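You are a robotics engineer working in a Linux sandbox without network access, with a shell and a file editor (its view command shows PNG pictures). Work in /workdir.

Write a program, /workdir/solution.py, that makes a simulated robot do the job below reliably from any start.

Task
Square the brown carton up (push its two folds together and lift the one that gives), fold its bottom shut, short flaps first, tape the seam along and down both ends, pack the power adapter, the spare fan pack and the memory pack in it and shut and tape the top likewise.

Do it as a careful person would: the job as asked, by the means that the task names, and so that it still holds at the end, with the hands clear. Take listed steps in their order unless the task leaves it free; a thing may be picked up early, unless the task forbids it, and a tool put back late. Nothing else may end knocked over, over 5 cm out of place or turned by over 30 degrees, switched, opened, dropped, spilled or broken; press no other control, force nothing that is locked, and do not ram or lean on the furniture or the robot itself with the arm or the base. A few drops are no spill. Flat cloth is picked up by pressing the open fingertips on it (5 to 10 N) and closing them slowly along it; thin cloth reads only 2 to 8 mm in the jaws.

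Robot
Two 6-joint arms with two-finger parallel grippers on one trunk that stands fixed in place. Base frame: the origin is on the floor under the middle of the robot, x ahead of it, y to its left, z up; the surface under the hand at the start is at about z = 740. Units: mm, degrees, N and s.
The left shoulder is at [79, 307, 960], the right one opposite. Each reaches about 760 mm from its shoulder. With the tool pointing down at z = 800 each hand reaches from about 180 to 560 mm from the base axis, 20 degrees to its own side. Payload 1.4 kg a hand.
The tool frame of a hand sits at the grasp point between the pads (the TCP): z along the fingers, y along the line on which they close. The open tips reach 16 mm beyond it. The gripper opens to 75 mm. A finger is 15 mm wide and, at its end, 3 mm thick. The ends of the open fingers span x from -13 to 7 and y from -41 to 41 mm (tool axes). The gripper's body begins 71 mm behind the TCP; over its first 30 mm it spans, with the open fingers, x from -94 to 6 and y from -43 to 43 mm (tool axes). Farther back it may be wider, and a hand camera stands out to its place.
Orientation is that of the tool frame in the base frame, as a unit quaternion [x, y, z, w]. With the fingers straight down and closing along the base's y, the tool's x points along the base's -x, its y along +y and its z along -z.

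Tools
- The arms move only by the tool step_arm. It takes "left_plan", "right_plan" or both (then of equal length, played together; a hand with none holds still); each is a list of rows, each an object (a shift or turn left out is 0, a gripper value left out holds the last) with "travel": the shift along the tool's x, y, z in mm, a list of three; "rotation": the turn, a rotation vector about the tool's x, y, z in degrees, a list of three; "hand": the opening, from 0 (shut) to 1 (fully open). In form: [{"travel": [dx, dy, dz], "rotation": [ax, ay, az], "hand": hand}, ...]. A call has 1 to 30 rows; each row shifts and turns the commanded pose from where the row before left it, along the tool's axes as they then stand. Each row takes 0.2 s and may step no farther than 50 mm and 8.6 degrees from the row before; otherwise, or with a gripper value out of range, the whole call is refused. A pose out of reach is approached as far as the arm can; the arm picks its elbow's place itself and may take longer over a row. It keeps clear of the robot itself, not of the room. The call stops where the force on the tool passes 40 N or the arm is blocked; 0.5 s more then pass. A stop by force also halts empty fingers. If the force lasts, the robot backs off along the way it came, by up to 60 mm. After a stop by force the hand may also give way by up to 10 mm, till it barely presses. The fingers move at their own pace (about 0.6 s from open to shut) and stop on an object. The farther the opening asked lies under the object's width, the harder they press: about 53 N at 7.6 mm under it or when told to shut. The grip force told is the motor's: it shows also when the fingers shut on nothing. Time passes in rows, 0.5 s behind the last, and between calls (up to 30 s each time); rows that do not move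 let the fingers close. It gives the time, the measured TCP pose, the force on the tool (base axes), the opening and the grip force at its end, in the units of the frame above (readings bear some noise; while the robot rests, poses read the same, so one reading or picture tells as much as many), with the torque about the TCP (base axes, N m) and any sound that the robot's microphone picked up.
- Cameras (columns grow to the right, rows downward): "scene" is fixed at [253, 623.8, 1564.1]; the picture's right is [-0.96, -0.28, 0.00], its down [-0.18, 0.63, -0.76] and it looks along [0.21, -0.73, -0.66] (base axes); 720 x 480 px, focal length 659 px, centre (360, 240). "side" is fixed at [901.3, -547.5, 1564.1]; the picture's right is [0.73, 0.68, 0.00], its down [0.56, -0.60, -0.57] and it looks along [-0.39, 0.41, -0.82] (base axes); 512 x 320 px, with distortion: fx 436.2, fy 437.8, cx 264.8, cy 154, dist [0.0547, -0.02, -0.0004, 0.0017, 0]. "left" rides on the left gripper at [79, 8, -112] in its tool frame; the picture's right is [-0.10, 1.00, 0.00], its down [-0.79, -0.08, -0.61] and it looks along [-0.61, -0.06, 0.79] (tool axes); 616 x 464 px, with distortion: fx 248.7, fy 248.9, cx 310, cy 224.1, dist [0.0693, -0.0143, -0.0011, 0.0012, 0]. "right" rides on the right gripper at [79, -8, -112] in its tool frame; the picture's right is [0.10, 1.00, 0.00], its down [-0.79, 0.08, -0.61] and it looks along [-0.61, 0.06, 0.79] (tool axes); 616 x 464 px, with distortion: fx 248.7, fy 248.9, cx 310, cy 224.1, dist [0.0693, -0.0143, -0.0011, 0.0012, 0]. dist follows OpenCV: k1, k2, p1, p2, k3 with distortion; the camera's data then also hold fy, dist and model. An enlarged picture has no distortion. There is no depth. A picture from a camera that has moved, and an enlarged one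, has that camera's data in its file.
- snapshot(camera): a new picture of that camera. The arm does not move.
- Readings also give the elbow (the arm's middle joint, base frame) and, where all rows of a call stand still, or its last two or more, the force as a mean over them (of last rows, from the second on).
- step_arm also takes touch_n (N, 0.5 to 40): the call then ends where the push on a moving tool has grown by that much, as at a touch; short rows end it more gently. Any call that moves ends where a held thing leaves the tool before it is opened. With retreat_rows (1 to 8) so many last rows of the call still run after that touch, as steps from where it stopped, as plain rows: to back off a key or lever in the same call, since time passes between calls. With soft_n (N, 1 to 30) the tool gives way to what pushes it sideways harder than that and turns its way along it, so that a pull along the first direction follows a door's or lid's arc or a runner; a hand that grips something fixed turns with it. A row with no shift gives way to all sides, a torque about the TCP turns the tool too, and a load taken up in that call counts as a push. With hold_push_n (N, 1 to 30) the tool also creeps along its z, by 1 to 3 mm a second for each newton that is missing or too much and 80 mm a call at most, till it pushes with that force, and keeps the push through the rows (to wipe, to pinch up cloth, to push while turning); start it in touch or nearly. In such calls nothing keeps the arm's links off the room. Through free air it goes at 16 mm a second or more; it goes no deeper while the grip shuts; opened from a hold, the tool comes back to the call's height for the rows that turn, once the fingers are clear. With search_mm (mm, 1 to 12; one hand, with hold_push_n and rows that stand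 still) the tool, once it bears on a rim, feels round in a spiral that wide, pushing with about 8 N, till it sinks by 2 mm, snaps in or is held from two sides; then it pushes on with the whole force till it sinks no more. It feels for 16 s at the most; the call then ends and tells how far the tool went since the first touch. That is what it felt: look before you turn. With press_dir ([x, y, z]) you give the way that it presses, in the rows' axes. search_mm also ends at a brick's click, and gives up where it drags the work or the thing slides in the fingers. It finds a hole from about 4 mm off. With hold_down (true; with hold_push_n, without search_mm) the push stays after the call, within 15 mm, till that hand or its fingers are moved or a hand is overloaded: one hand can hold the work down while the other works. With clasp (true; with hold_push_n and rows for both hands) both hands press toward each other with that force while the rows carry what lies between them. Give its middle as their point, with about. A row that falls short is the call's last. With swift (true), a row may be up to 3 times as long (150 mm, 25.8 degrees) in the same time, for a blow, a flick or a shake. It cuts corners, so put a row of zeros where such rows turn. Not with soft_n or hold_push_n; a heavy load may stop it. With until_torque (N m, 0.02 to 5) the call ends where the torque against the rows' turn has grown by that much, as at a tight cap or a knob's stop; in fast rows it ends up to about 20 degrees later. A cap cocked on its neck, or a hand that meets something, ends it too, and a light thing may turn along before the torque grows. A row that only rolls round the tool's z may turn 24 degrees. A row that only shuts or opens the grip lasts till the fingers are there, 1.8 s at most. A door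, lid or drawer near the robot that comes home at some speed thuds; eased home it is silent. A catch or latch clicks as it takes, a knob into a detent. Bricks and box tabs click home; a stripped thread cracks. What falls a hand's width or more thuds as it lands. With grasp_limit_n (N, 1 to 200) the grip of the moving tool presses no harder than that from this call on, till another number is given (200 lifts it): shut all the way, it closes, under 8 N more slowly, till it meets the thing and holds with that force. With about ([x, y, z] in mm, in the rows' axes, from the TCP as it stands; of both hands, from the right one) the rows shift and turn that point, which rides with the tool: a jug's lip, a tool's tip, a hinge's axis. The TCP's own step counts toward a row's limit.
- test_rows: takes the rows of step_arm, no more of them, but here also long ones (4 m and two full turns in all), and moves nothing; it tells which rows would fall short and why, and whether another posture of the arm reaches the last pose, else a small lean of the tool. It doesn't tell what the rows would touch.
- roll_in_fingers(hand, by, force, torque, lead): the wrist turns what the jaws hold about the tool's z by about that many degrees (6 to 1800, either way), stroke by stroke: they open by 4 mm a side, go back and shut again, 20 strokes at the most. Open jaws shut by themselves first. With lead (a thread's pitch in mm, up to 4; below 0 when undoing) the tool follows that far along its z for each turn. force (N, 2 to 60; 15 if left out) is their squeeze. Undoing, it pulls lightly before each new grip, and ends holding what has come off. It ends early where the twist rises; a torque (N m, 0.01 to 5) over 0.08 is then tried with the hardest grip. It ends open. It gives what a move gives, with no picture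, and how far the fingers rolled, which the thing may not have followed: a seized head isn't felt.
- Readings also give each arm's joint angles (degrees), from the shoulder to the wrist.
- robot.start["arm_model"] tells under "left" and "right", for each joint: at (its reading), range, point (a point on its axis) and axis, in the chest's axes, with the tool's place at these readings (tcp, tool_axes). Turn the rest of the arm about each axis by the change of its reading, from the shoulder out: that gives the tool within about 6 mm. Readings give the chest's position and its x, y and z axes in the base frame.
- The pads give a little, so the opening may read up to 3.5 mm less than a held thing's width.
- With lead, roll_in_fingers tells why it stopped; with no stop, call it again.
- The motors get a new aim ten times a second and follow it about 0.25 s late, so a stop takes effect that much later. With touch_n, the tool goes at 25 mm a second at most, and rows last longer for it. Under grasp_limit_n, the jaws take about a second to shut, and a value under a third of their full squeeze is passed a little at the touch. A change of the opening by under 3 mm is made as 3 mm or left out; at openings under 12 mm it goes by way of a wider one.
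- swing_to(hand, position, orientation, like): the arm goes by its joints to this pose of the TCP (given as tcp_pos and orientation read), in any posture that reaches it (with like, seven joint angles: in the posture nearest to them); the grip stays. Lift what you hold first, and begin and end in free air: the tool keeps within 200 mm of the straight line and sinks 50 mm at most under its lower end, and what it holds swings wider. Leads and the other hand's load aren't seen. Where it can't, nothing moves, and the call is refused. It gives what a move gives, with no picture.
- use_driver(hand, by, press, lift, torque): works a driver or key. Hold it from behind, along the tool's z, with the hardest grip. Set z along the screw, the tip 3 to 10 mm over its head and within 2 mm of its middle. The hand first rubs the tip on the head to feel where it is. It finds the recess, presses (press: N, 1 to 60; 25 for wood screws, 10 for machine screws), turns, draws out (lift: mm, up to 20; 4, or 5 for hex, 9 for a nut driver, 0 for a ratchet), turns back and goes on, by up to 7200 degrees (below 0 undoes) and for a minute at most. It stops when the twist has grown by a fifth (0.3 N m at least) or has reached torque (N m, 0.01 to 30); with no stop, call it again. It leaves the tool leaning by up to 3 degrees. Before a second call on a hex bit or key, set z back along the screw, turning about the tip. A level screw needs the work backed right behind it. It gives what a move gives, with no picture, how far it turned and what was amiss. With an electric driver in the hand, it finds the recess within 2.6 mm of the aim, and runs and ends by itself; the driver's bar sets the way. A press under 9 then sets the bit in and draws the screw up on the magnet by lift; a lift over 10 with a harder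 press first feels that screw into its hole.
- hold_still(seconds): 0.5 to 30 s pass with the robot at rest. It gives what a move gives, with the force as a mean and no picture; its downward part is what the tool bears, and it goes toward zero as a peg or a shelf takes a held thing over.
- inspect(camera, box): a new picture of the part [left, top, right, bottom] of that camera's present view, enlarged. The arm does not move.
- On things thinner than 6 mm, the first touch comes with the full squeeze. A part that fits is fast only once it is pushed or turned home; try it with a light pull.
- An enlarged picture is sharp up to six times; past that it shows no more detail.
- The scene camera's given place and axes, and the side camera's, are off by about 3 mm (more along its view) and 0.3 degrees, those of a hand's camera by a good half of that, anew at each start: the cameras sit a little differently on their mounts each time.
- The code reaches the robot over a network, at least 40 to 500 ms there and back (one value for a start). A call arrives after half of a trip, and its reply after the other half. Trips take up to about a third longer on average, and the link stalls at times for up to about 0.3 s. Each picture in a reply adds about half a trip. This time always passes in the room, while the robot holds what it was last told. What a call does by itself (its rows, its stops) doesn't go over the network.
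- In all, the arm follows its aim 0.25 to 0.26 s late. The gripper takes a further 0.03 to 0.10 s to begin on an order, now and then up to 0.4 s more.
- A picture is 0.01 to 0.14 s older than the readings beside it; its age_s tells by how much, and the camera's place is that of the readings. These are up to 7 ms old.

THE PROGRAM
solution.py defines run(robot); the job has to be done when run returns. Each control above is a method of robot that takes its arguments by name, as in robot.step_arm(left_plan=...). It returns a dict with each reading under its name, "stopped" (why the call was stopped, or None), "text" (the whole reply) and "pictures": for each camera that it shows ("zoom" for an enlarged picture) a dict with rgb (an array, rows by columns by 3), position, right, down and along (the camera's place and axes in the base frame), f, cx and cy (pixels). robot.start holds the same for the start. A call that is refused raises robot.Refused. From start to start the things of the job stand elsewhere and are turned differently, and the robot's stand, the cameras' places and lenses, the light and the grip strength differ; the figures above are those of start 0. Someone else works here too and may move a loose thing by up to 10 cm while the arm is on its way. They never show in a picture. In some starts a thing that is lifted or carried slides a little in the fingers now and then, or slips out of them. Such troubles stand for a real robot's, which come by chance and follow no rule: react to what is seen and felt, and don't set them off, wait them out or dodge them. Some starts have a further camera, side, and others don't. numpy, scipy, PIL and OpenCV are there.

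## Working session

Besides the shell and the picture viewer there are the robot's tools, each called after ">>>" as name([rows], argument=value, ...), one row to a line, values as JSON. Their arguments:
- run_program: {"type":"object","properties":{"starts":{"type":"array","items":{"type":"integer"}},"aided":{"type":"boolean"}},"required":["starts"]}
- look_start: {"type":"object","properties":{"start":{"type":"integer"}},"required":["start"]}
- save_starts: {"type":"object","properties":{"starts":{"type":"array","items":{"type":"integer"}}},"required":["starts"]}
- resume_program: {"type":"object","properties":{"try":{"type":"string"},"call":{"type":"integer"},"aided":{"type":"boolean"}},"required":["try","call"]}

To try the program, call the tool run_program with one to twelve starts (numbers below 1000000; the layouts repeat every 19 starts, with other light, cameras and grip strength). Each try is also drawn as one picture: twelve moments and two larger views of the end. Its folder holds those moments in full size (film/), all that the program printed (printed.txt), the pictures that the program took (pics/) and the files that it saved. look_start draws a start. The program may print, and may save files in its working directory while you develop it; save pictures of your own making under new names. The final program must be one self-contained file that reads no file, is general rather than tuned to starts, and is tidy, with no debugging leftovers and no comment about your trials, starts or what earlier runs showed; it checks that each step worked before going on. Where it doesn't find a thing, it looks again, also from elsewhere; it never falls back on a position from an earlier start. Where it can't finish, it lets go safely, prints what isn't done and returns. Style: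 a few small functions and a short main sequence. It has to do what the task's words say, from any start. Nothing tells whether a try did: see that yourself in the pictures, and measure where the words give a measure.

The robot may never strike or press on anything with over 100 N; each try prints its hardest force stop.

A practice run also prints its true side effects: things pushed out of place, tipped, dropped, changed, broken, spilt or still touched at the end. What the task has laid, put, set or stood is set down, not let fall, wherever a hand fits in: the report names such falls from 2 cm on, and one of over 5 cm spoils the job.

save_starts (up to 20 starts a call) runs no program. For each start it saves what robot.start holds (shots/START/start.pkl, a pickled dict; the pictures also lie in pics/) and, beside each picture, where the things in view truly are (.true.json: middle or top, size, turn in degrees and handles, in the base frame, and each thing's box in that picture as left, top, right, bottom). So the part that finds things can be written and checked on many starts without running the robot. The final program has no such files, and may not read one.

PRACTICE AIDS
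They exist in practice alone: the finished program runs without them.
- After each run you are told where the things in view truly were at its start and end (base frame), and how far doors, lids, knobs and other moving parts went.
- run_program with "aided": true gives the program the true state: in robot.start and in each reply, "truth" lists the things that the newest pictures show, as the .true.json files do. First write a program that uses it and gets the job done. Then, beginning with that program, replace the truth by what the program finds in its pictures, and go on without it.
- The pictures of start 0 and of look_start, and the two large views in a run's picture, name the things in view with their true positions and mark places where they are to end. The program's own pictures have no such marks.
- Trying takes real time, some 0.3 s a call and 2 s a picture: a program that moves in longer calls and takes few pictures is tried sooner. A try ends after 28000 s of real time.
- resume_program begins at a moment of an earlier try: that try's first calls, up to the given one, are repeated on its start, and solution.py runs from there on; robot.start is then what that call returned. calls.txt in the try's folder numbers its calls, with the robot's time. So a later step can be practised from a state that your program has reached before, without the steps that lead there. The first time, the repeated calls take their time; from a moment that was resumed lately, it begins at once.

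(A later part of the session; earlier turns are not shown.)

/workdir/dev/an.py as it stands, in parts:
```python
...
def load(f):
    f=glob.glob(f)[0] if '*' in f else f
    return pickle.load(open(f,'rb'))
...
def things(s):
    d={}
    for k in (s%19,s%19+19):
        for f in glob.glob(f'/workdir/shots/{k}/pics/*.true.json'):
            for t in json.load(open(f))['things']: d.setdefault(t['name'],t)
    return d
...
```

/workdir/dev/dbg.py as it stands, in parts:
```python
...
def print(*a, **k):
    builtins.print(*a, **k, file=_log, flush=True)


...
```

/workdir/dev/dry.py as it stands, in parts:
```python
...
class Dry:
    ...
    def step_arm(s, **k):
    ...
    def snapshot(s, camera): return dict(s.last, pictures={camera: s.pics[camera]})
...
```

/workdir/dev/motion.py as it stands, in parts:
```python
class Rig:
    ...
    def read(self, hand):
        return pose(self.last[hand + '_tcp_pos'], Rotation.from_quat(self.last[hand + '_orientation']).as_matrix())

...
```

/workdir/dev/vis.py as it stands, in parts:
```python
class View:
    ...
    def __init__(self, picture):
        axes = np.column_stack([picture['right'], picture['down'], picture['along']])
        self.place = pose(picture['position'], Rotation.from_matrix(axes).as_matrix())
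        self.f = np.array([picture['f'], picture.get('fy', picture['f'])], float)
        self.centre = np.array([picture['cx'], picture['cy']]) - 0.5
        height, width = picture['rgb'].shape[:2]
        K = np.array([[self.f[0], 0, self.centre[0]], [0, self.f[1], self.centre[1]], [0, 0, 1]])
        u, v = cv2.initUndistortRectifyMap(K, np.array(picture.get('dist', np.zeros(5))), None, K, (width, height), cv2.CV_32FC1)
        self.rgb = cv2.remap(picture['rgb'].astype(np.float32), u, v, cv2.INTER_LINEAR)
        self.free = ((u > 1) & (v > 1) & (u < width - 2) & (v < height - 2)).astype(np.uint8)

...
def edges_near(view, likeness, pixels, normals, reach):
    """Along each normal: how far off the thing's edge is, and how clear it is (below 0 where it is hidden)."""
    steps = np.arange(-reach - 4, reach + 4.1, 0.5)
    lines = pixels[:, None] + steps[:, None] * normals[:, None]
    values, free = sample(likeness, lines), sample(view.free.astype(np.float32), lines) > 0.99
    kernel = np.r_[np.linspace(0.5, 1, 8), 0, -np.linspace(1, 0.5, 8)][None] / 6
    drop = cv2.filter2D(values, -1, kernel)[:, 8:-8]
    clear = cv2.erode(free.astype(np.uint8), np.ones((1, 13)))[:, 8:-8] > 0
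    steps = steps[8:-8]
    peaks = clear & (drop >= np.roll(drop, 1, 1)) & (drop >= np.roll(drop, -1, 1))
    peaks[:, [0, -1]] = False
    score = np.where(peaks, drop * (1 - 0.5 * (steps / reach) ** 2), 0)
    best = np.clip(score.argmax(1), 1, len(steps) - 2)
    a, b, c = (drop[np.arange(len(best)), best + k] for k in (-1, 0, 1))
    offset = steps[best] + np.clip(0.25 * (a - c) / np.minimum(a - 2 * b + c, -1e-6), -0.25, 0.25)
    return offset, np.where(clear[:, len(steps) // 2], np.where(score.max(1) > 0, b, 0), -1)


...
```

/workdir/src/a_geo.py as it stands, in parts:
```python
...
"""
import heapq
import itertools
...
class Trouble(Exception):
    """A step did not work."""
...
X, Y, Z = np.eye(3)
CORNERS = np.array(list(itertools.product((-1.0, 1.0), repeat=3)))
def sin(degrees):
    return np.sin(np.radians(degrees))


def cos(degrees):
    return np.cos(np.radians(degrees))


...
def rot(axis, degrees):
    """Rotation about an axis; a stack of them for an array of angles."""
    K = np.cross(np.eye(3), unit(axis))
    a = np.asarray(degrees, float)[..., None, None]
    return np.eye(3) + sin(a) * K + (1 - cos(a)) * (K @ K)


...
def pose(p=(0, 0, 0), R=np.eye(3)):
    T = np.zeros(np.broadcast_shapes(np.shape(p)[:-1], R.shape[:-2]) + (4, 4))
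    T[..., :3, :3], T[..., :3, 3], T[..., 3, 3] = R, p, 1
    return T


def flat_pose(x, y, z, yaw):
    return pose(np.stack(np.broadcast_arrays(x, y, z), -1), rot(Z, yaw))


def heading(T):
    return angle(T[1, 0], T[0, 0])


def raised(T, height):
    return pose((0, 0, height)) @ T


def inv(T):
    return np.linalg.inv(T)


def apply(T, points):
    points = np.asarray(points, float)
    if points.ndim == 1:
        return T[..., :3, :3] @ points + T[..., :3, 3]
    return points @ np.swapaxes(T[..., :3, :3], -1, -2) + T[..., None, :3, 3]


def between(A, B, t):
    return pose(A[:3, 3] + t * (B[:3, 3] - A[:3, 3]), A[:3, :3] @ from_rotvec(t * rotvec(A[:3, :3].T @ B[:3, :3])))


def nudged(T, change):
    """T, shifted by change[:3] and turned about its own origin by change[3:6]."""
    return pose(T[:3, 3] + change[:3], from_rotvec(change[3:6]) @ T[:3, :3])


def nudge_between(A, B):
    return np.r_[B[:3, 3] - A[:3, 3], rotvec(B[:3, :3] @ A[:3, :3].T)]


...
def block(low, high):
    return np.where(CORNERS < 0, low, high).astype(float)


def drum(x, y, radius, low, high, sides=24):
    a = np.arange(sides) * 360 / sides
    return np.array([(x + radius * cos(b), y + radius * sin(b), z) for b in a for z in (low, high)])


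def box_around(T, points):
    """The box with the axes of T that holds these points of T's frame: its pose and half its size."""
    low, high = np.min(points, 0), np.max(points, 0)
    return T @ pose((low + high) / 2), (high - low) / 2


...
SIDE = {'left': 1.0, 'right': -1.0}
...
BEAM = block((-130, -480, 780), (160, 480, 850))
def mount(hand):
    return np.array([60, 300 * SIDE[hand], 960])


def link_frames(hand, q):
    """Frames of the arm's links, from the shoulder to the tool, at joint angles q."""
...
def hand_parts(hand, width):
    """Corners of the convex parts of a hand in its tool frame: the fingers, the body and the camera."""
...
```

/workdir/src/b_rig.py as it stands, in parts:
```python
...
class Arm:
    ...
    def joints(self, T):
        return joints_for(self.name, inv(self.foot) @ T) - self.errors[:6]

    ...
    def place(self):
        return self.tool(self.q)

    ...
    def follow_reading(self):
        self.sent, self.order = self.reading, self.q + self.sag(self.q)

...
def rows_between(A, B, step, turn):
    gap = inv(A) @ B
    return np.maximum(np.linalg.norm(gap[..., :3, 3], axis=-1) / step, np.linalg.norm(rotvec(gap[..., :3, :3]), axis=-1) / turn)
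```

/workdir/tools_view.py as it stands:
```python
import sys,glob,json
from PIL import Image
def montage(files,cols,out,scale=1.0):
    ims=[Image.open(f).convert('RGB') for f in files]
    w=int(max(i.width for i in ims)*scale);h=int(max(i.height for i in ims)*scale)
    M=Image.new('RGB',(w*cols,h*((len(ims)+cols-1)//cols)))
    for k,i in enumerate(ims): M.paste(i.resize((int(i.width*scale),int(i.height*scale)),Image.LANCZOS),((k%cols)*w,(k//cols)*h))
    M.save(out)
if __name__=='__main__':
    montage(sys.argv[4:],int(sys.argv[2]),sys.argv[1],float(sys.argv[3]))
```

View /workdir/v/a.png

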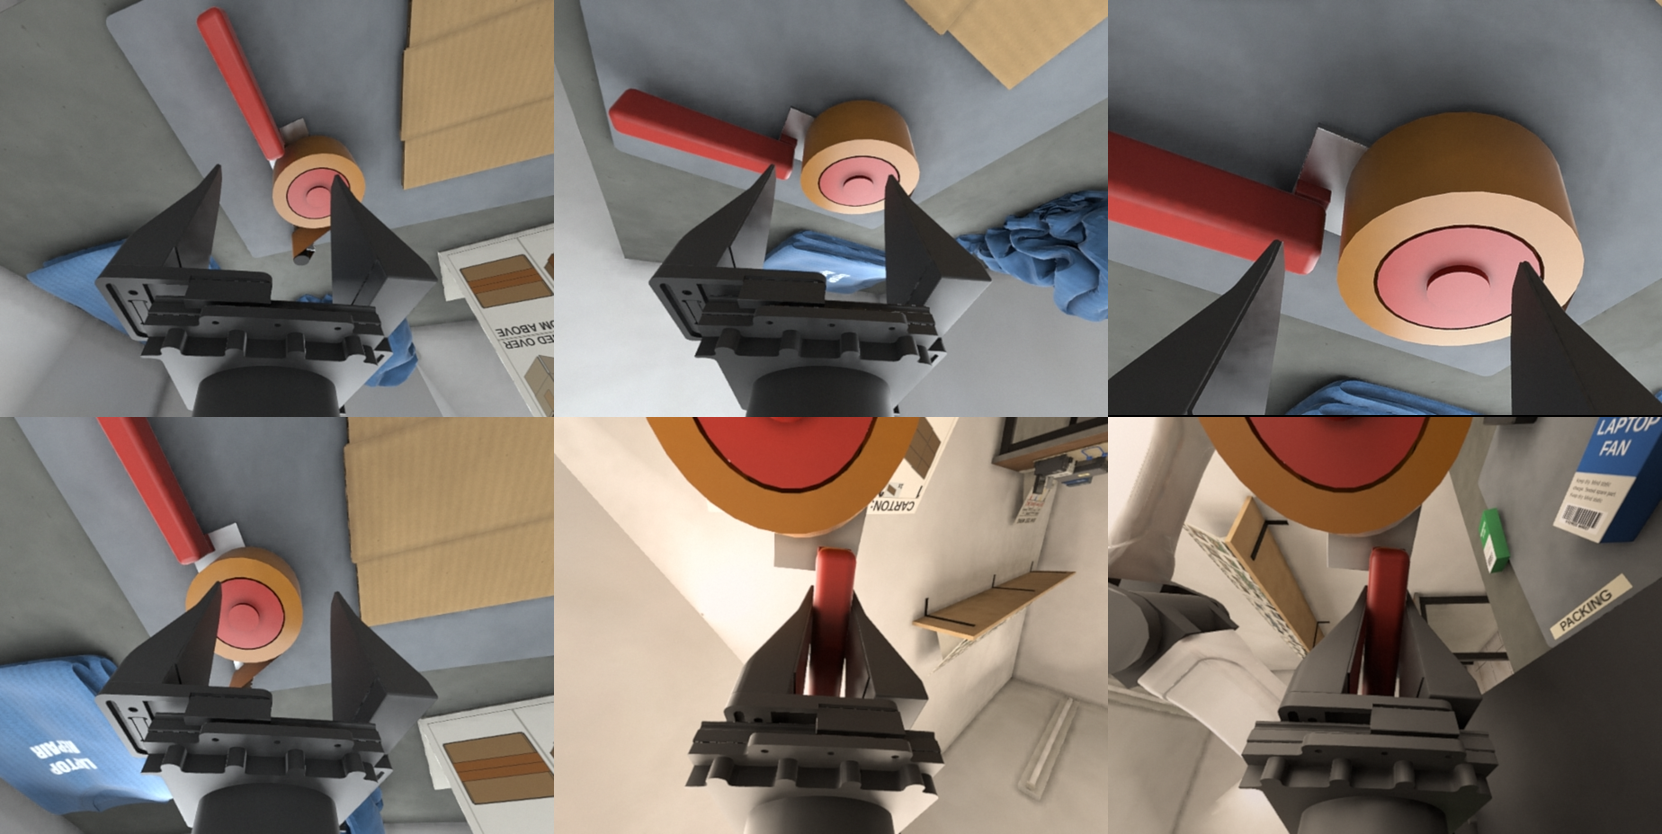

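```bash
cd /workdir/src; cat > c_vision.py <<'E'


# ---------------------------------------------------------------- pictures

class SceneCamera:
    name, SPREAD, PLAY = 'scene', (3, 3, 4, 0.3, 0.3, 0.3), np.full(6, 0.03)

    def __init__(self):
        self.errors = np.zeros(6)

    def correct(self, change):
        self.errors = self.errors + change

    @staticmethod
    def camera(given, errors):
        return nudged(given, errors)


class View:
    """A picture without lens distortion, and which of its pixels are free of the robot and of other things."""

    def __init__(self, eye, picture):
        axes = np.column_stack([picture['right'], picture['down'], picture['along']])
        self.eye, self.given = eye, pose(picture['position'], Rotation.from_matrix(axes).as_matrix())
        self.place = eye.camera(self.given, eye.errors)
        self.f = np.array([picture['f'], picture.get('fy', picture['f'])], float)
        self.centre = np.array([picture['cx'], picture['cy']]) - 0.5
        height, width = picture['rgb'].shape[:2]
        K = np.array([[self.f[0], 0, self.centre[0]], [0, self.f[1], self.centre[1]], [0, 0, 1]])
        u, v = cv2.initUndistortRectifyMap(K, np.array(picture.get('dist', np.zeros(5))), None, K, (width, height), cv2.CV_32FC1)
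        self.rgb = cv2.GaussianBlur(cv2.remap(picture['rgb'].astype(np.float32), u, v, cv2.INTER_LINEAR), (0, 0), 0.7)
        self.inside = ((u > 1) & (v > 1) & (u < width - 2) & (v < height - 2)).astype(np.float32)
        self.free, self.ground = self.inside.copy(), np.median(self.rgb, (0, 1))

    def pixels(self, local):
        return local[..., :2] / np.maximum(local[..., 2:], 5.0) * self.f + self.centre

    def project(self, points):
        return self.pixels(apply(inv(self.place), points))

    def hide(self, corners, spread):
        """Mark what a convex thing covers as not seen."""
        local = apply(inv(self.place), corners)
        if local[:, 2].max() > 20:
            hull = cv2.convexHull(np.clip(self.pixels(local), -5000, 5000).astype(np.int32))
            cv2.fillConvexPoly(self.free, hull, 0)
            cv2.polylines(self.free, [hull], True, 0, 2 * spread + 1)

    def hide_arm(self, arm):
        for part in hand_parts(arm.name, arm.width)[:3 if arm is self.eye else 4]:
            self.hide(apply(arm.place, part), 5)
        frames = link_frames(arm.name, arm.q)
        spine = [mount(arm.name), *(apply(frames[k], p) for k, p in ((0, (0, 0, 0)), (1, (0, 0, 0)), (1, (-60, 0, 0)), (2, (0, 0, 0)),
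                                                                     (3, (0, 0, 0)), (5, (-44, 0, -135))))]
        for a, b in zip(spine, spine[1:]):
            for middle in apply(inv(self.place), np.linspace(a, b, 8)):
                if middle[2] > 40 and arm is not self.eye:
                    cv2.circle(self.free, np.int32(self.pixels(middle)).tolist(), int(58 * self.f[0] / middle[2]), 0, -1)
        if arm is self.eye:
            self.free[int(self.centre[1] + 0.3 * self.f[1]):] = 0

    def tint(self):
        """Logarithms of red, green and blue against the board's."""
        return np.moveaxis(np.log((self.rgb + 8) / (self.ground + 8)).astype(np.float32), -1, 0)


def sample(image, pixels):
    flat = np.asarray(pixels, np.float32).reshape(-1, pixels.shape[-2], 2)
    return cv2.remap(image, flat[..., 0], flat[..., 1], cv2.INTER_LINEAR).reshape(pixels.shape[:-1] + image.shape[2:])


def ramp(value, low, high):
    return np.clip((value - low) / (high - low), 0, 1).astype(np.float32)


# Each of these gives how much each pixel looks like a part of the thing, and how much like that thing alone.

def carton_colours(view):
    r, _, b = np.moveaxis(view.rgb, -1, 0)
    brown = ramp((r - b) / (r + b + 12), -0.04, 0.3)
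    return brown, brown


def gun_colours(view):
    r, g, _ = np.moveaxis(view.rgb, -1, 0)
    return carton_colours(view)[0], ramp((r - g) / (r + g + 12), 0.17, 0.3)


def board_colours(view):
    _, g, b = view.tint()
    grey = ramp(b + 3 * (b - g), -0.7, 0.1)
    return grey, grey


def black_colours(view):
    r, g, b = view.tint()
    dark = ramp(-np.maximum(np.maximum(r, g), b), 0.15, 1.0)
    return dark, dark


def printed_colours(view, ink):
    r, g, b = view.tint()
    return np.maximum(ink, np.maximum(ramp(r + g + b, 0.2, 1.4), ramp(r - b, 0.04, 0.25))), ink


def blue_colours(view):
    r, g, b = view.tint()
    return printed_colours(view, ramp(np.minimum(b - r, 2.5 * (b - g)), 0.1, 0.6))


def green_colours(view):
    r, g, b = view.tint()
    return printed_colours(view, ramp(np.minimum(g - r, g - b), 0.05, 0.3))


def outline(view, parts, spacing=5.0):
    """Points on the outline of convex parts (corners in the camera's frame), as shares between two corners, with outward normals."""
    hulls, ends, shares, normals, first = [], [np.zeros((0, 2), int)], [np.zeros(0)], [np.zeros((0, 2))], 0
    for corners in parts:
        if corners[:, 2].min() > 15:
            pixels = view.pixels(corners)
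            order = cv2.convexHull(pixels.astype(np.float32), returnPoints=False)[:, 0]
            sides = np.roll(pixels[order], -1, 0) - pixels[order]
            lengths = np.linalg.norm(sides, axis=1) + 1e-9
            outward = sides[:, ::-1] * (1, -1) / lengths[:, None]
            run = np.r_[0, np.cumsum(np.minimum(lengths, 600))]
            at = np.arange(spacing / 2, run[-1], spacing)
            k = np.searchsorted(run, at) - 1
            hulls.append((outward, (pixels[order] * outward).sum(1)))
            ends.append(first + np.c_[order[k], np.roll(order, -1)[k]])
            shares.append((at - run[k]) / np.diff(run)[k])
            normals.append(outward[k])
        first += len(corners)
    ends, shares, normals = np.vstack(ends), np.concatenate(shares)[:, None], np.vstack(normals)
    pixels = outline_pixels(view, parts, ends, shares)
    keep = (pixels > 2).all(1) & (pixels < np.array(view.free.shape[::-1]) - 3).all(1)
    for (outward, limits), out in itertools.product(hulls, (0.3, 2.0, 5.0)):
        keep &= ((pixels + out * normals) @ outward.T - limits).max(1) > 0
    return ends[keep], shares[keep], normals[keep]


def outline_pixels(view, parts, ends, shares):
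    corners = np.vstack(parts)
    return view.pixels(corners[ends[:, 0]] * (1 - shares) + corners[ends[:, 1]] * shares)


def edges_near(view, likeness, pixels, normals, reach):
    """Along each normal: how far off the thing's edge is, and how clear it is (below 0 where it is hidden)."""
    steps = np.arange(-reach - 4, reach + 4.1, 0.5)
    lines = pixels[:, None] + steps[:, None] * normals[:, None]
    kernel = np.r_[np.linspace(0.5, 1, 8), 0, -np.linspace(1, 0.5, 8)][None] / 6
    drop = cv2.filter2D(sample(likeness, lines), -1, kernel)[:, 8:-8]
    clear = cv2.erode(sample(view.free, lines), np.ones((1, 13)))[:, 8:-8] > 0.99
    steps = steps[8:-8]
    peaks = clear & (drop >= np.roll(drop, 1, 1)) & (drop >= np.roll(drop, -1, 1))
    peaks[:, [0, -1]] = False
    score = np.where(peaks, drop * (1 - 0.5 * (steps / reach) ** 2), 0)
    best = np.clip(score.argmax(1), 1, len(steps) - 2)
    a, b, c = (drop[np.arange(len(best)), best + k] for k in (-1, 0, 1))
    offset = steps[best] + np.clip(0.25 * (a - c) / np.minimum(a - 2 * b + c, -1e-6), -0.25, 0.25)
    return offset, np.where(clear[:, len(steps) // 2], np.where(score.max(1) > 0, b, 0), -1)


Fit = collections.namedtuple('Fit', 'change covariance share count')


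def fit_outline(view, likeness, shape, expected):
    """Find the change x, of expected covariance, at which the parts shape(x) match the picture."""
    prior, x = inv(expected), np.zeros(len(expected))
    for reach in (28, 22, 16, 12, 9, 6, 4, 4):
        parts = shape(x)
        ends, shares, normals = outline(view, parts)
        if len(ends) < 8:
            return Fit(x, expected, 0.0, 0)
        pixels = outline_pixels(view, parts, ends, shares)
        J = np.column_stack([((outline_pixels(view, shape(x + 0.05 * e), ends, shares) - pixels) * normals).sum(1) / 0.05
                             for e in np.eye(len(x))])
        offset, clearness = edges_near(view, likeness, pixels, normals, reach)
        trust, step = ramp(clearness, 0.1, 0.4), np.zeros(len(x))
        for scale in reach * np.array([0.6, 0.4, 0.3, 0.2, 0.2]):
            miss = offset - J @ step
            weight = trust / (1 + (miss / scale) ** 2) ** 2 / (1.0 + 0.3 * reach) ** 2
            information = J.T @ (J * weight[:, None]) + prior
            step = np.linalg.solve(information, J.T @ (weight * offset) - prior @ x)
        x = x + step
    count = int(((np.abs(miss) < 2.0) & (trust > 0.3)).sum())
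    return Fit(x, inv(information), count / max((clearness >= 0).sum(), 1), count)


def likely_places(view, thing, middle, reach, yaws, cell_size=4):
    """The best few places for a thing: its outline is slid over the picture as that falls on the level of its middle."""
    likeness, mark = thing.colours(view)
    steps = np.arange(-reach - thing.radius - 30, reach + thing.radius + 30, cell_size)
    grid = middle[:3, 3] + np.stack(np.broadcast_arrays(steps[None], steps[:, None], 0), -1)
    pixels = view.project(grid)
    free = sample(view.free, pixels) * (apply(inv(view.place), grid)[..., 2] > 30)
    evidence, marked = ((sample(image, pixels) * free).astype(np.float32) for image in (likeness - 0.5, mark))
    allowed = thing.cell.on_board(grid, -30) & (np.linalg.norm(grid - middle[:3, 3], axis=-1) < reach)
    turns, scores = [nudged(middle, np.r_[np.zeros(5), yaw]) for yaw in yaws], []
    for T in turns:
        stamp = np.zeros((int(2 * thing.radius + 120) // cell_size | 1,) * 2, np.float32)
        for part in thing.parts():
            rays = apply(T, part) - view.place[:3, 3]
            shadow = view.place[:3, 3] + rays * (middle[2, 3] - view.place[2, 3]) / np.minimum(rays[:, 2:], -20) - middle[:3, 3]
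            cv2.fillConvexPoly(stamp, cv2.convexHull(np.int32(np.round(shadow[:, :2] / cell_size + len(stamp) // 2))), 1)
        rim = cv2.dilate(stamp, np.ones((7, 7))) - stamp
        body = stamp / stamp.sum()
        score = cv2.filter2D(evidence, -1, body - 0.5 * rim / rim.sum(), borderType=0) + cv2.filter2D(marked, -1, body, borderType=0)
        scores.append(np.where(allowed & (cv2.filter2D(marked, -1, body, borderType=0) > 0.08), score, -1))
    scores, places = np.array(scores), []
    while len(places) < 4 and scores.max() > 0.15:
        k, row, column = np.unravel_index(scores.argmax(), scores.shape)
        places.append(pose(grid[row, column], turns[k][:3, :3]))
        scores[max(k - 1, 0):k + 2, max(row - 6, 0):row + 7, max(column - 6, 0):column + 7] = -1
    return places


# ---------------------------------------------------------------- the things

class Thing:
    """A thing with the corners of its convex parts in its own frame. Its place is None while it is not known."""

    def __init__(self, cell, name, colours, shape, weight=0.0, middle=(0, 0, 0)):
        self.cell, self.name, self.colours, self.shape, self.weight, self.middle = cell, name, colours, shape, weight, middle
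        self.place, self.values = None, np.zeros(0)

    def parts(self, values=None):
        return self.shape

    def skin(self):
        return np.vstack([part[::len(part) // 16 + 1] for part in self.parts()])

    @property
    def radius(self):
        return np.linalg.norm(self.skin(), axis=1).max()

    def box(self):
        return box_around(self.place, self.skin())

    def correct(self, change):
        if self.place is not None:
            self.place, self.values = nudged(self.place, change), self.values + change[6:]


class Carton(Thing):
    """Its values are the skew (0 when square) and the angles of the flaps: left, right, front, back at +Z, then at -Z."""

    def __init__(self, cell):
        super().__init__(cell, 'carton', carton_colours, None, 1.4)
        self.values = np.r_[88.0, np.zeros(8)]

    def parts(self, values=None):
        skew, *flaps = self.values if values is None else values
        across, parts = np.array([sin(skew), cos(skew), 0]), []
        for k, (middle, way, length, height) in enumerate(((110 * X, across, 75, 41.5), (-110 * X, -across, 75, 41.5),
                                                           (75 * across, -X, 110, 45.5), (-75 * across, X, 110, 45.5))):
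            out = np.array([way[1], -way[0], 0])
            middle = middle + 1.75 * out
            parts.append(middle + CORNERS @ np.array([length * way, 1.75 * out, height * Z]))
            for up, fold in ((Z, flaps[k]), (-Z, flaps[k + 4])):
                along, face = cos(fold) * up - sin(fold) * out, cos(fold) * out + sin(fold) * up
                parts.append(middle + height * up + 38 * along + CORNERS @ np.array([(length - 2) * way, 1.75 * face, 38 * along]))
        return parts


class Belief:
    """A Kalman filter over the errors of arms and cameras and the places of things."""

    def __init__(self):
        self.spans, self.covariance = {}, np.zeros((0, 0))

    def reset(self, item, spread):
        if item not in self.spans:
            self.spans[item] = len(self.covariance) + np.arange(len(spread))
            self.covariance = np.pad(self.covariance, (0, len(spread)))
        self.covariance[self.spans[item]] = self.covariance[:, self.spans[item]] = 0
        self.loosen(item, spread)

    def loosen(self, item, spread):
        span = self.spans[item][:len(spread)]
        self.covariance[span, span] += np.square(spread)

    def link(self, view, thing, place):
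        """How a thing's look in a picture hangs on all that is estimated, and the covariance to expect of that look."""
        eye = view.eye
        J = np.column_stack([nudge_between(place, view.place @ inv(eye.camera(view.given, eye.errors + 0.01 * e)) @ place) / 0.01
                             for e in np.eye(len(eye.errors))])
        A = np.zeros((len(self.spans[thing]), len(self.covariance)))
        A[:, self.spans[thing]], A[:6, self.spans[eye]] = np.eye(len(A)), J
        expected = A @ self.covariance @ A.T + 1e-4 * np.eye(len(A))
        expected[:6, :6] += J * eye.PLAY ** 2 @ J.T
        return A, expected

    def fit(self, view, thing, place):
        def shape(x):
            T = inv(view.place) @ nudged(place, x)
            return [apply(T, part) for part in thing.parts(thing.values + x[6:])]
        return fit_outline(view, thing.colours(view)[0], shape, self.link(view, thing, place)[1])

    def update(self, view, thing, fit):
        A, expected = self.link(view, thing, thing.place)
        gain = self.covariance @ A.T @ inv(expected)
        self.covariance -= gain @ (expected - fit.covariance) @ gain.T
        for item, span in self.spans.items():
            item.correct(gain[span] @ fit.change)
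        view.place = view.eye.camera(view.given, view.eye.errors)
E
sed -i 's/^import heapq/import collections\nimport heapq/' a_geo.py
```

```text
(no output)
```

```bash
cd /workdir; python3 - <<'E'
import pickle,numpy as np
np.set_printoptions(precision=0,suppress=True)
for s in range(0,39,2):
    st=pickle.load(open(f'shots/{s}/start.pkl','rb')); p=st['pictures']['scene']
    print(s,np.array(p['position']),np.array(p['along'])*100,round(p['f']),p['rgb'].shape,list(st['pictures']),st['left_tcp_pos'],st['right_tcp_pos'])
E
python3 tools_view.py v/a.png 4 0.6 shots/{1,2,3,5,6,7,9,10,12,14,16,17}/pics/000_scene.png
```

```text
0 [ 253.  624. 1564.] [ 21. -73. -66.] 659 (480, 720, 3) ['scene', 'right', 'left', 'side'] [293.0, 412.5, 958.8] [336.0, -292.5, 960.8]
2 [ 112. -677. 1365.] [ 23.  74. -63.] 614 (480, 720, 3) ['scene', 'right', 'left', 'side'] [246.7, 481.2, 959.0] [312.5, -115.4, 960.9]
4 [ 342. -712. 1404.] [ 11.  71. -69.] 610 (480, 720, 3) ['scene', 'right', 'left', 'side'] [308.4, 128.9, 961.0] [295.7, -155.3, 996.9]
6 [ -151. -1031.  1610.] [ 47.  62. -63.] 659 (480, 720, 3) ['scene', 'right', 'left', 'side'] [309.7, 368.4, 959.2] [279.5, -321.6, 1025.3]
8 [-219. -874. 1753.] [ 46.  54. -70.] 659 (480, 720, 3) ['scene', 'right', 'left', 'side'] [311.2, 360.5, 957.0] [253.1, -300.8, 1014.1]
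10 [ 112.  466. 1639.] [ 23. -50. -83.] 470 (480, 720, 3) ['scene', 'right', 'left', 'side'] [299.2, 399.7, 959.4] [285.3, -272.4, 980.7]
12 [ 274. -609. 1582.] [ 17.  48. -86.] 621 (480, 720, 3) ['scene', 'right', 'left', 'side'] [317.3, 103.9, 962.5] [306.6, -244.5, 1026.7]
14 [  65.  442. 1626.] [ 39. -53. -76.] 659 (480, 720, 3) ['scene', 'right', 'left', 'side'] [284.3, 428.6, 959.5] [352.2, -180.7, 960.7]
16 [ 111. -922. 1707.] [ 33.  64. -69.] 659 (480, 720, 3) ['scene', 'right', 'left', 'side'] [271.4, 447.2, 996.2] [337.8, -203.8, 961.8]
18 [ 285. -697. 1423.] [ 17.  69. -71.] 621 (480, 720, 3) ['scene', 'right', 'left', 'side'] [307.5, 129.6, 983.6] [314.4, -110.3, 960.7]
20 [ 618.  439. 1568.] [-18. -54. -82.] 571 (480, 720, 3) ['scene', 'right', 'left', 'side'] [302.6, 143.1, 960.5] [304.4, -137.9, 961.1]
22 [ 128. -590. 1406.] [ 42.  61. -67.] 619 (480, 720, 3) ['scene', 'right', 'left', 'side'] [353.0, 175.8, 960.6] [305.4, -133.3, 960.8]
24 [ 490. -723. 1405.] [ -0.  71. -71.] 621 (480, 720, 3) ['scene', 'right', 'left', 'side'] [306.4, 130.6, 1008.7] [351.8, -180.3, 960.5]
26 [  92. -548. 1514.] [ 38.  52. -76.] 659 (480, 720, 3) ['scene', 'right', 'left', 'side'] [308.5, 128.6, 962.3] [252.6, -105.8, 1021.0]
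28 [ -85. -848. 1701.] [ 44.  58. -68.] 659 (480, 720, 3) ['scene', 'right', 'left', 'side'] [287.9, 421.1, 959.5] [326.4, -220.4, 960.8]
30 [ 263.  654. 1573.] [ 18. -67. -72.] 659 (480, 720, 3) ['scene', 'right', 'left', 'side'] [265.9, 458.0, 960.7] [347.0, -188.0, 961.5]
32 [ 356. -649. 1506.] [ 14.  60. -79.] 632 (480, 720, 3) ['scene', 'right', 'left', 'side'] [270.2, 452.9, 959.7] [311.3, -119.5, 960.8]
34 [ 283. -643. 1540.] [ 12.  56. -82.] 657 (480, 720, 3) ['scene', 'right', 'left', 'side'] [276.3, 448.6, 959.4] [297.9, -151.0, 1003.8]
36 [ 194. -603. 1590.] [ 25.  47. -85.] 657 (480, 720, 3) ['scene', 'right', 'left', 'side'] [288.1, 425.5, 959.8] [294.9, -157.6, 1017.3]
38 [ 313.  648. 1556.] [ 15. -73. -67.] 659 (480, 720, 3) ['scene', 'right', 'left', 'side'] [294.1, 413.0, 958.1] [312.3, -242.8, 1019.3]
```

View /workdir/v/a.png

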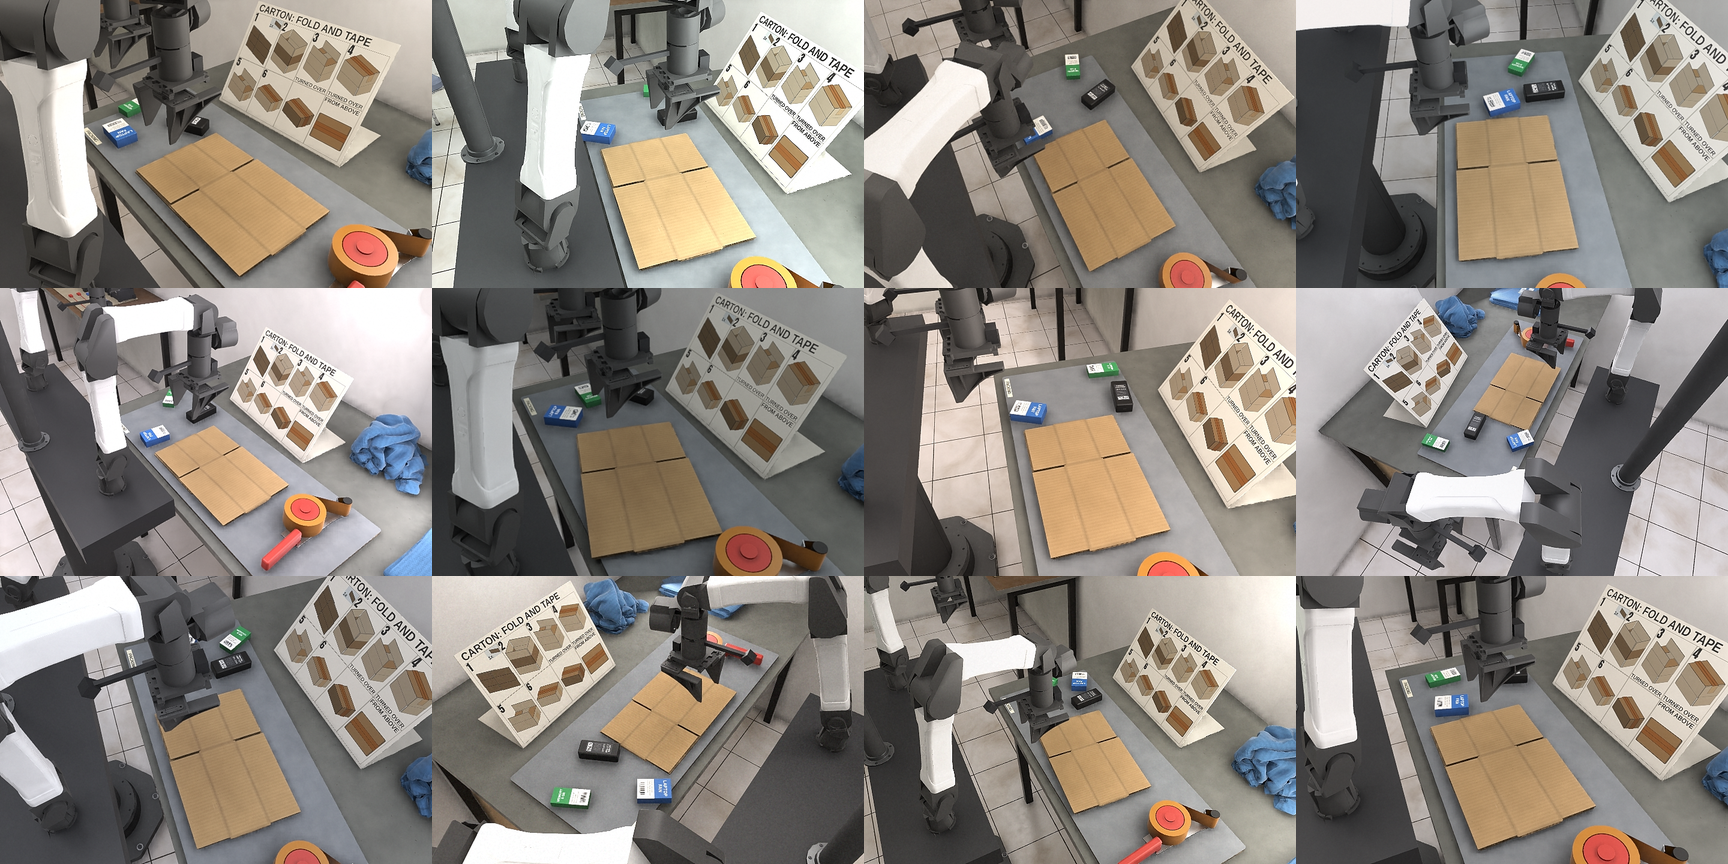

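```bash
cd /workdir/src; cat > d_cell.py <<'E'


# ---------------------------------------------------------------- the work cell

TOP = 748.0
FOUND = np.array([20, 20, 0.7, 0.4, 0.4, 10])
ROLLER = np.array([141.5, -50.5, 0])
GUN_SHAPE = [drum(36, 9, 54, -24, 24), block((-152, -29, -16), (-30, -6, 16))]
PACKS = (('fan pack', blue_colours, (85, 56, 26)), ('power adapter', black_colours, (108, 46, 30)), ('memory pack', green_colours, (92, 44, 20)))


class Cell:
    """The robot and the things before it."""

    def __init__(self, robot):
        self.robot, self.last, self.heard = robot, robot.start, ''
        self.dice = np.random.default_rng(0)
        self.arms = {name: Arm(self, name) for name in SIDE}
        self.left, self.right, self.scene = self.arms['left'], self.arms['right'], SceneCamera()
        self.board = Thing(self, 'board', board_colours, [block((-180, -440, -4), (180, 440, 4))])
        self.carton = Carton(self)
        self.gun = Thing(self, 'tape gun', gun_colours, GUN_SHAPE + [drum(*ROLLER[:2], 12, -24, 24, 8)], 5.2, (20, -5, -3))
        self.packs = [Thing(self, name, colours, [CORNERS * size / 2], 1.0) for name, colours, size in PACKS]
        self.belief = Belief()
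        for eye in (self.left, self.right, self.scene):
            self.belief.reset(eye, eye.SPREAD)

    def play(self, paths, widths, **options):
        """Run equally long paths of joint angles, one set a row. Returns False if a touch that was asked for ended them."""
        for first in range(0, len(next(iter(paths.values()))), 30):
            plans = {arm.name + '_plan': arm.rows(path[first:first + 30], widths.get(arm)) for arm, path in paths.items()}
            self.last = self.robot.step_arm(**plans, **options)
            self.heard += ''.join(line for line in self.last['text'].splitlines() if 'heard' in line)
            if self.last['stopped']:
                for arm in self.arms.values():
                    arm.follow_reading()
                if 'touch_n' in options:
                    return False
                raise Trouble(f'a move was stopped: {self.last["stopped"]}')
        return True

    def move(self, goals, step=30.0, turn=7.0, widths=None, **options):
        """Move one or both hands straight through the poses given for them."""
        paths = {arm: [arm.aim] for arm in goals}
        for poses in zip(*goals.values()):
            legs = [(path, path[-1], T) for path, T in zip(paths.values(), poses)]
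            rows = int(max(rows_between(A, B, step, turn) for _, A, B in legs)) + 1
            for path, A, B in legs:
                path += [between(A, B, (k + 1) / rows) for k in range(rows)]
        return self.play({arm: arm.joints(np.array(path[1:])) for arm, path in paths.items()}, widths or {}, **options)

    def loose_things(self):
        held = [arm.held for arm in self.arms.values()]
        return [thing for thing in [self.carton, self.gun] + self.packs if thing.place is not None and thing not in held]

    def obstacles(self, but=()):
        """Boxes round the table, the robot's stand, the card that leans behind the board, and the things."""
        boxes = [box_around(np.eye(4), points) for points in (block((-500, -2000, 0), (2000, 2000, TOP)), BEAM, POLE)]
        if self.board.place is not None:
            boxes.append(box_around(self.board.place @ pose((195, 0, 0), rot(Y, 24)), block((0, -600, -50), (300, 600, 380))))
        return boxes + [thing.box() for thing in self.loose_things() if thing not in but]

    def on_board(self, points, margin):
        if self.board.place is None:
            return np.ones(np.shape(points)[:-1], bool)
        return (np.abs(apply(inv(self.board.place), points)[..., :2]) < (180 - margin, 440 - margin)).all(-1)

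    def view(self, eye):
        self.last = self.robot.snapshot(camera=eye.name)
        return self.prepared(eye, self.last['pictures'][eye.name])

    def prepared(self, eye, picture):
        """The view of a picture, with the robot marked in it and the board's colour taken from it."""
        view = View(eye, picture)
        view.hide(BEAM, 2)
        for arm in self.arms.values():
            view.hide_arm(arm)
            if arm.held is not None:
                arm.held.place = arm.place @ inv(arm.hold)
        view.inside = view.free
        return view

    def single_out(self, view, thing):
        view.free = view.inside.copy()
        for other in [self.carton, self.gun] + self.packs:
            if other is not thing and other.place is not None:
                view.hide(apply(other.place, other.skin()), 3)
        if self.board.place is not None or thing is self.board:
            under = self.board.place if self.board.place is not None else flat_pose(*self.carton.place[:2, 3], TOP, 0)
            spots = np.stack(np.meshgrid(np.arange(-140, 141, 10), np.arange(-400, 401, 10), 4), -1)[:, :, 0]
            pixels = view.project(apply(under, spots))
            colours = sample(view.rgb, pixels)[sample(view.free, pixels) > 0.99]
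            if len(colours) > 20:
                view.ground = np.median(colours, 0)

    def see(self, view, thing, near=None, reach=130, yaws=range(-30, 31, 10)):
        """Measure a thing in a view. If it is not where it was believed, search for it there, or near the given place."""
        self.single_out(view, thing)
        fit = self.belief.fit(view, thing, thing.place) if thing.place is not None else None
        if fit is None or not matches(fit, 0.7):
            before = copy.deepcopy(self.belief.covariance), dict(self.belief.spans)
            self.belief.reset(thing, np.r_[FOUND, np.full(len(thing.values), 2.0)])
            places = likely_places(view, thing, thing.place if near is None else near, reach, yaws)
            fits = [(self.belief.fit(view, thing, T), T) for T in places]
            found, place = max(fits, key=lambda pair: pair[0].share * pair[0].count, default=(None, None))
            if found is None or not matches(found, 0.7):
                self.belief.covariance, self.belief.spans = before
                return False
            fit, thing.place = found, place
        self.belief.update(view, thing, fit)
        return True


def matches(fit, share):
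    return fit.share > share and fit.count > 20
E
sed -i 's/^import collections/import collections\nimport copy/' a_geo.py
sed -i 's/^BEAM = .*/&\nPOLE = block((-110, -60, 780), (50, 60, 1700))/' a_geo.py
cat > ../dev/lib.py <<'E'
import glob
for _f in sorted(glob.glob('/workdir/src/[a-x]_*.py')): exec(compile(open(_f).read(),_f,'exec'))
import pickle,json,time
from PIL import Image
np.set_printoptions(precision=1, suppress=True, linewidth=220)
def load(f):
    f=glob.glob(f)[0] if '*' in f else f
    return pickle.load(open(f,'rb'))
def save(im,f='/workdir/v/a.png'): Image.fromarray(np.asarray(im).astype(np.uint8)).save(f)
def sheet(ims,cols=3,scale=1,f='/workdir/v/a.png'):
    ims=[cv2.resize(i,(int(616*scale),int(464*scale)),interpolation=cv2.INTER_AREA) for i in ims]
    ims+=[0*ims[0]]*(-len(ims)%cols); save(np.vstack([np.hstack(ims[k:k+cols]) for k in range(0,len(ims),cols)]),f)
def things(s):
    d={}
    for k in (s%19,s%19+19):
        for f in glob.glob(f'/workdir/shots/{k}/pics/*.true.json'):
            for t in json.load(open(f))['things']: d.setdefault(t['name'],t)
    return d
class Fake:
    def __init__(s,start): s.start=start
def overlay(v,things,text=''):
    im=(v.rgb*(0.55+0.45*v.inside[...,None])).astype(np.uint8).copy()
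    for t in things:
        if t.place is None: continue
        parts=[apply(inv(v.place)@t.place,p) for p in t.parts()]
        e,s,n=outline(v,parts,3)
        for p in outline_pixels(v,parts,e,s): im[int(round(p[1])),int(round(p[0]))]=(255,0,255)
    cv2.putText(im,text,(5,im.shape[0]-8),0,0.7,(255,255,0),2)
    return im
FLAT_R=np.array([[0,0,-1.],[1,0,0],[0,-1,0]])
E
cat > ../dev/t5.py <<'E'
exec(open('/workdir/dev/lib.py').read())
ims=[]
for s in range(39):
    st=load(f'/workdir/shots/{s}/start.pkl'); c=Cell(Fake(st)); T=things(s); t0=time.time()
    v=c.prepared(c.scene,st['pictures']['scene']); o=f'{s:2d} '
    if c.see(v,c.carton,pose((450,-200,754),FLAT_R),300,range(-30,31,6)):
        p=apply(c.carton.place,(75,2.6,0)); o+=f"C {p[:2]-T['brown carton']['centre'][:2] if 'brown carton' in T else p} {heading(c.carton.place):.0f} "
        if c.see(v,c.board,flat_pose(*c.carton.place[:2,3],744,0),130,range(-12,13,4)):
            o+=f"B {c.board.place[:2,3]-T['grey work board']['centre'][:2]} {heading(c.board.place):.0f} "
            for t,n in zip(c.packs+[c.gun],('spare fan pack','power adapter','memory pack','red tape gun')):
                if c.see(v,t,raised(c.board.place,4+(t.skin()[:,2].max() if t is not c.gun else 29)),480,range(0,180 if t is not c.gun else 360,15)):
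                    o+=f"{n[:3]} {t.place[:3,3]-(T[n]['centre'] if n in T else 0)} {(heading(t.place)-(T[n]['yaw'] if n in T else 0)+45)%90-45:.0f} "
                else: o+=n[:3]+' - '
    print(o,round(time.time()-t0,1)); ims.append(overlay(v,[c.carton,c.board,c.gun]+c.packs,str(s)))
pickle.dump(ims,open('/tmp/ims.pkl','wb'))
E
cd ../dev; python3 t5.py
```

```text
 0 C [ 2.6 -6.6] 90  0.6
 1 C [4.9 8.2] 90 B [  9.3 -27.4] -0 spa [ 7.9  9.3 -0.1] 0 pow - mem - red -  1.7
 2 C [1.5 3. ] 90  0.6
 3 C [-0.5  2.1] 90 B [ -0.7 123.4] 1 spa - pow [ 0.5  3.  -0.1] 1 mem [-0.4  2.3 -0. ] -1 red -  1.6
 4 C [-1.4 -1.5] 90 B [-0.5 -0.8] -0 spa [-0.4 -1.  -0.1] -0 pow [-1.2 -7.9 -0.1] -2 mem [ 0.2 -3.  -0.1] 1 red -  1.8
 5 C [2.6 2. ] 90 B [2.5 6.1] 0 spa [ 4.5  5.1 -0.2] 0 pow [ 3.   4.1 -0.2] -5 mem [ 4.1  6.3 -0.2] -1 red -  1.9
 6 C [ 0.1 -5.5] 90 B [ 6.5 -5.6] -0 spa [ 3.4 -6.8 -0.1] -2 pow - mem - red [ 412.5 -645.7  776.9] 6  1.9
 7 C [ 1.2 -3.6] 75 B [3.9 1.6] 0 spa [ 3.4  0.7 -0.2] -1 pow - mem - red -  1.9
 8 C [-0.2 -4. ] 90 B [   7.6 -104.3] -0 spa - pow - mem - red [ 410.3 -639.8  776.9] 6  1.9
 9 C [-0.1 -2.8] 90 B [0.4 3.1] 0 spa [-0.1  1.2 -0.2] 1 pow [ 0.1  3.4 -0.1] -2 mem [ 0.6  1.7 -0.1] -2 red [ 606.6 -582.1  776.9] 16  1.9
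10 C [-3.8  0.4] 90 B [ 0.1 -6.7] -0 spa - pow - mem [ 0.7 -3.4 -0.1] -0 red -  1.8
11 C [0.4 0. ] 81 B [ -4.  122.9] 0 spa [-3.8 -0.6 -0.1] 1 pow - mem [-1.1  2.4 -0. ] -0 red [ 2.5 -1.2 -0.1] 1  1.8
12 C [-4.2 -5. ] 90 B [-2.8 39.6] -0 spa - pow - mem [-3.2 -5.4 -0. ] 1 red [ 441.2 -537.2  777. ] -29  1.8
13 C [ 4.  -4.4] 90 B [ 5.  -0.1] -0 spa [ 5.7 -1.  -0.2] -0 pow [ 5.9 -2.2 -0.2] -2 mem [ 6.1 -1.2 -0.2] -1 red -  1.7
14 C [-0.4 -0.3] 90 B [ 5.  -6.9] 0 spa [ 2.2 -4.6 -0.2] -0 pow [ 2.6 -4.6 -0.1] -0 mem [ 2.6 -3.  -0.1] -1 red -  1.7
15 C [-1.3  8.6] 90 B [0.5 9.2] 0 spa [ 0.6  9.  -0.1] 0 pow - mem - red -  1.8
16 C [-6.7 -0.8] 85  0.7
17 C [-2.9  2.8] 90 B [-0.7  8.8] 0 spa [-2.1  7.6 -0.2] 0 pow - mem [-2.7  8.9 -0.2] -0 red -  2.0
18 C [ 4.  -1.1] 90 B [ 4.9 -0.2] -0 spa - pow [ 3.8 -1.  -0.1] -2 mem [ 5.9 -0.6 -0.1] -0 red -  1.8
19 C [-5.9 -0.7] 90  0.7
20 C [-1.6  7.1] 90  0.7
21 C [0. 5.] 90  0.7
22 C [-0.1  1.5] 90  0.7
23 C [-0.1  2.2] 90  0.6
24 C [ 6.5 -3.4] 90 B [6.1 1. ] 0 spa [ 8.2 -0.6 -0.2] 0 pow [ 7.4 -1.1 -0.2] -3 mem [ 8.   0.1 -0.2] -0 red -  1.8
25 C [0.1 1.1] 90 B [3.9 5.8] 0 spa [ 0.7  4.  -0.1] -1 pow - mem - red [ 407.9 -634.8  776.9] 7  1.8
26 C [ 2.1 -3.2] 75  0.6
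27 C [ 2.9 -2.8] 90 B [ 3.7 -3.6] -0 spa - pow - mem - red -  1.8
28 C [-1.8 -9.3] 90  0.7
29 C [-2.3  0.7] 90 B [ 3.1 -5.7] 0 spa [ 1.2 -3.1 -0.1] 0 pow [ 1.  -3.6 -0.1] -0 mem [ 2.  -3.  -0.1] -0 red -  1.9
30 C [-3.6 -5.3] 81  0.7
31 C [-0.7  2.7] 90 B [1.1 8.8] -0 spa - pow [-0.2  6.2 -0.2] -1 mem - red [ 471.2 -500.9  776.7] 1  1.8
32 C [-0.1  0. ] 90 B [1.3 4.3] 0 spa - pow [-0.1  3.9 -0.1] 1 mem - red -  1.8
33 C [-2.3  7.6] 90 B [3.7 8.5] -0 spa [ 1.8 10.1 -0.1] -2 pow - mem - red [ 507.6 -533.4  776.9] 6  1.8
34 C [-5.6  1.5] 90 B [-3.8  6.8] 1 spa - pow [-8.1  4.8 -0.2] 2 mem - red -  1.8
35 C [ 5.  -0.6] 85  0.7
36 C [ 2.  -3.5] 90 B [ 3.2 -4.2] 0 spa - pow - mem - red -  1.9
37 C [ 0.4 -0.8] 90 B [ 0.9 -0.6] -0 spa [ 2.2  0.1 -0.1] 0 pow [ 1.1 -0.6 -0.1] -2 mem [ 2.8  2.8 -0.1] 1 red -  1.8
38 C [-2.2 -0.9] 90  0.6
```

```bash
cd /workdir/dev; python3 - <<'E'
exec(open('/workdir/dev/lib.py').read())
ims=load('/tmp/ims.pkl')
out=[]
for s in (0,2,3,10,16,22):
    st=load(f'/workdir/shots/{s}/start.pkl'); c=Cell(Fake(st))
    v=c.prepared(c.scene,st['pictures']['scene']); c.see(v,c.carton,pose((450,-200,754),FLAT_R),300,range(-30,31,6)); c.single_out(v,c.board)
    out.append((ims[s],np.uint8(255*board_colours(v)[0])[...,None].repeat(3,2)))
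sheet([o[k] for a in (out[:3],out[3:]) for k in (0,1) for o in a],3,0.8)
E
```

```text
(no output)
```

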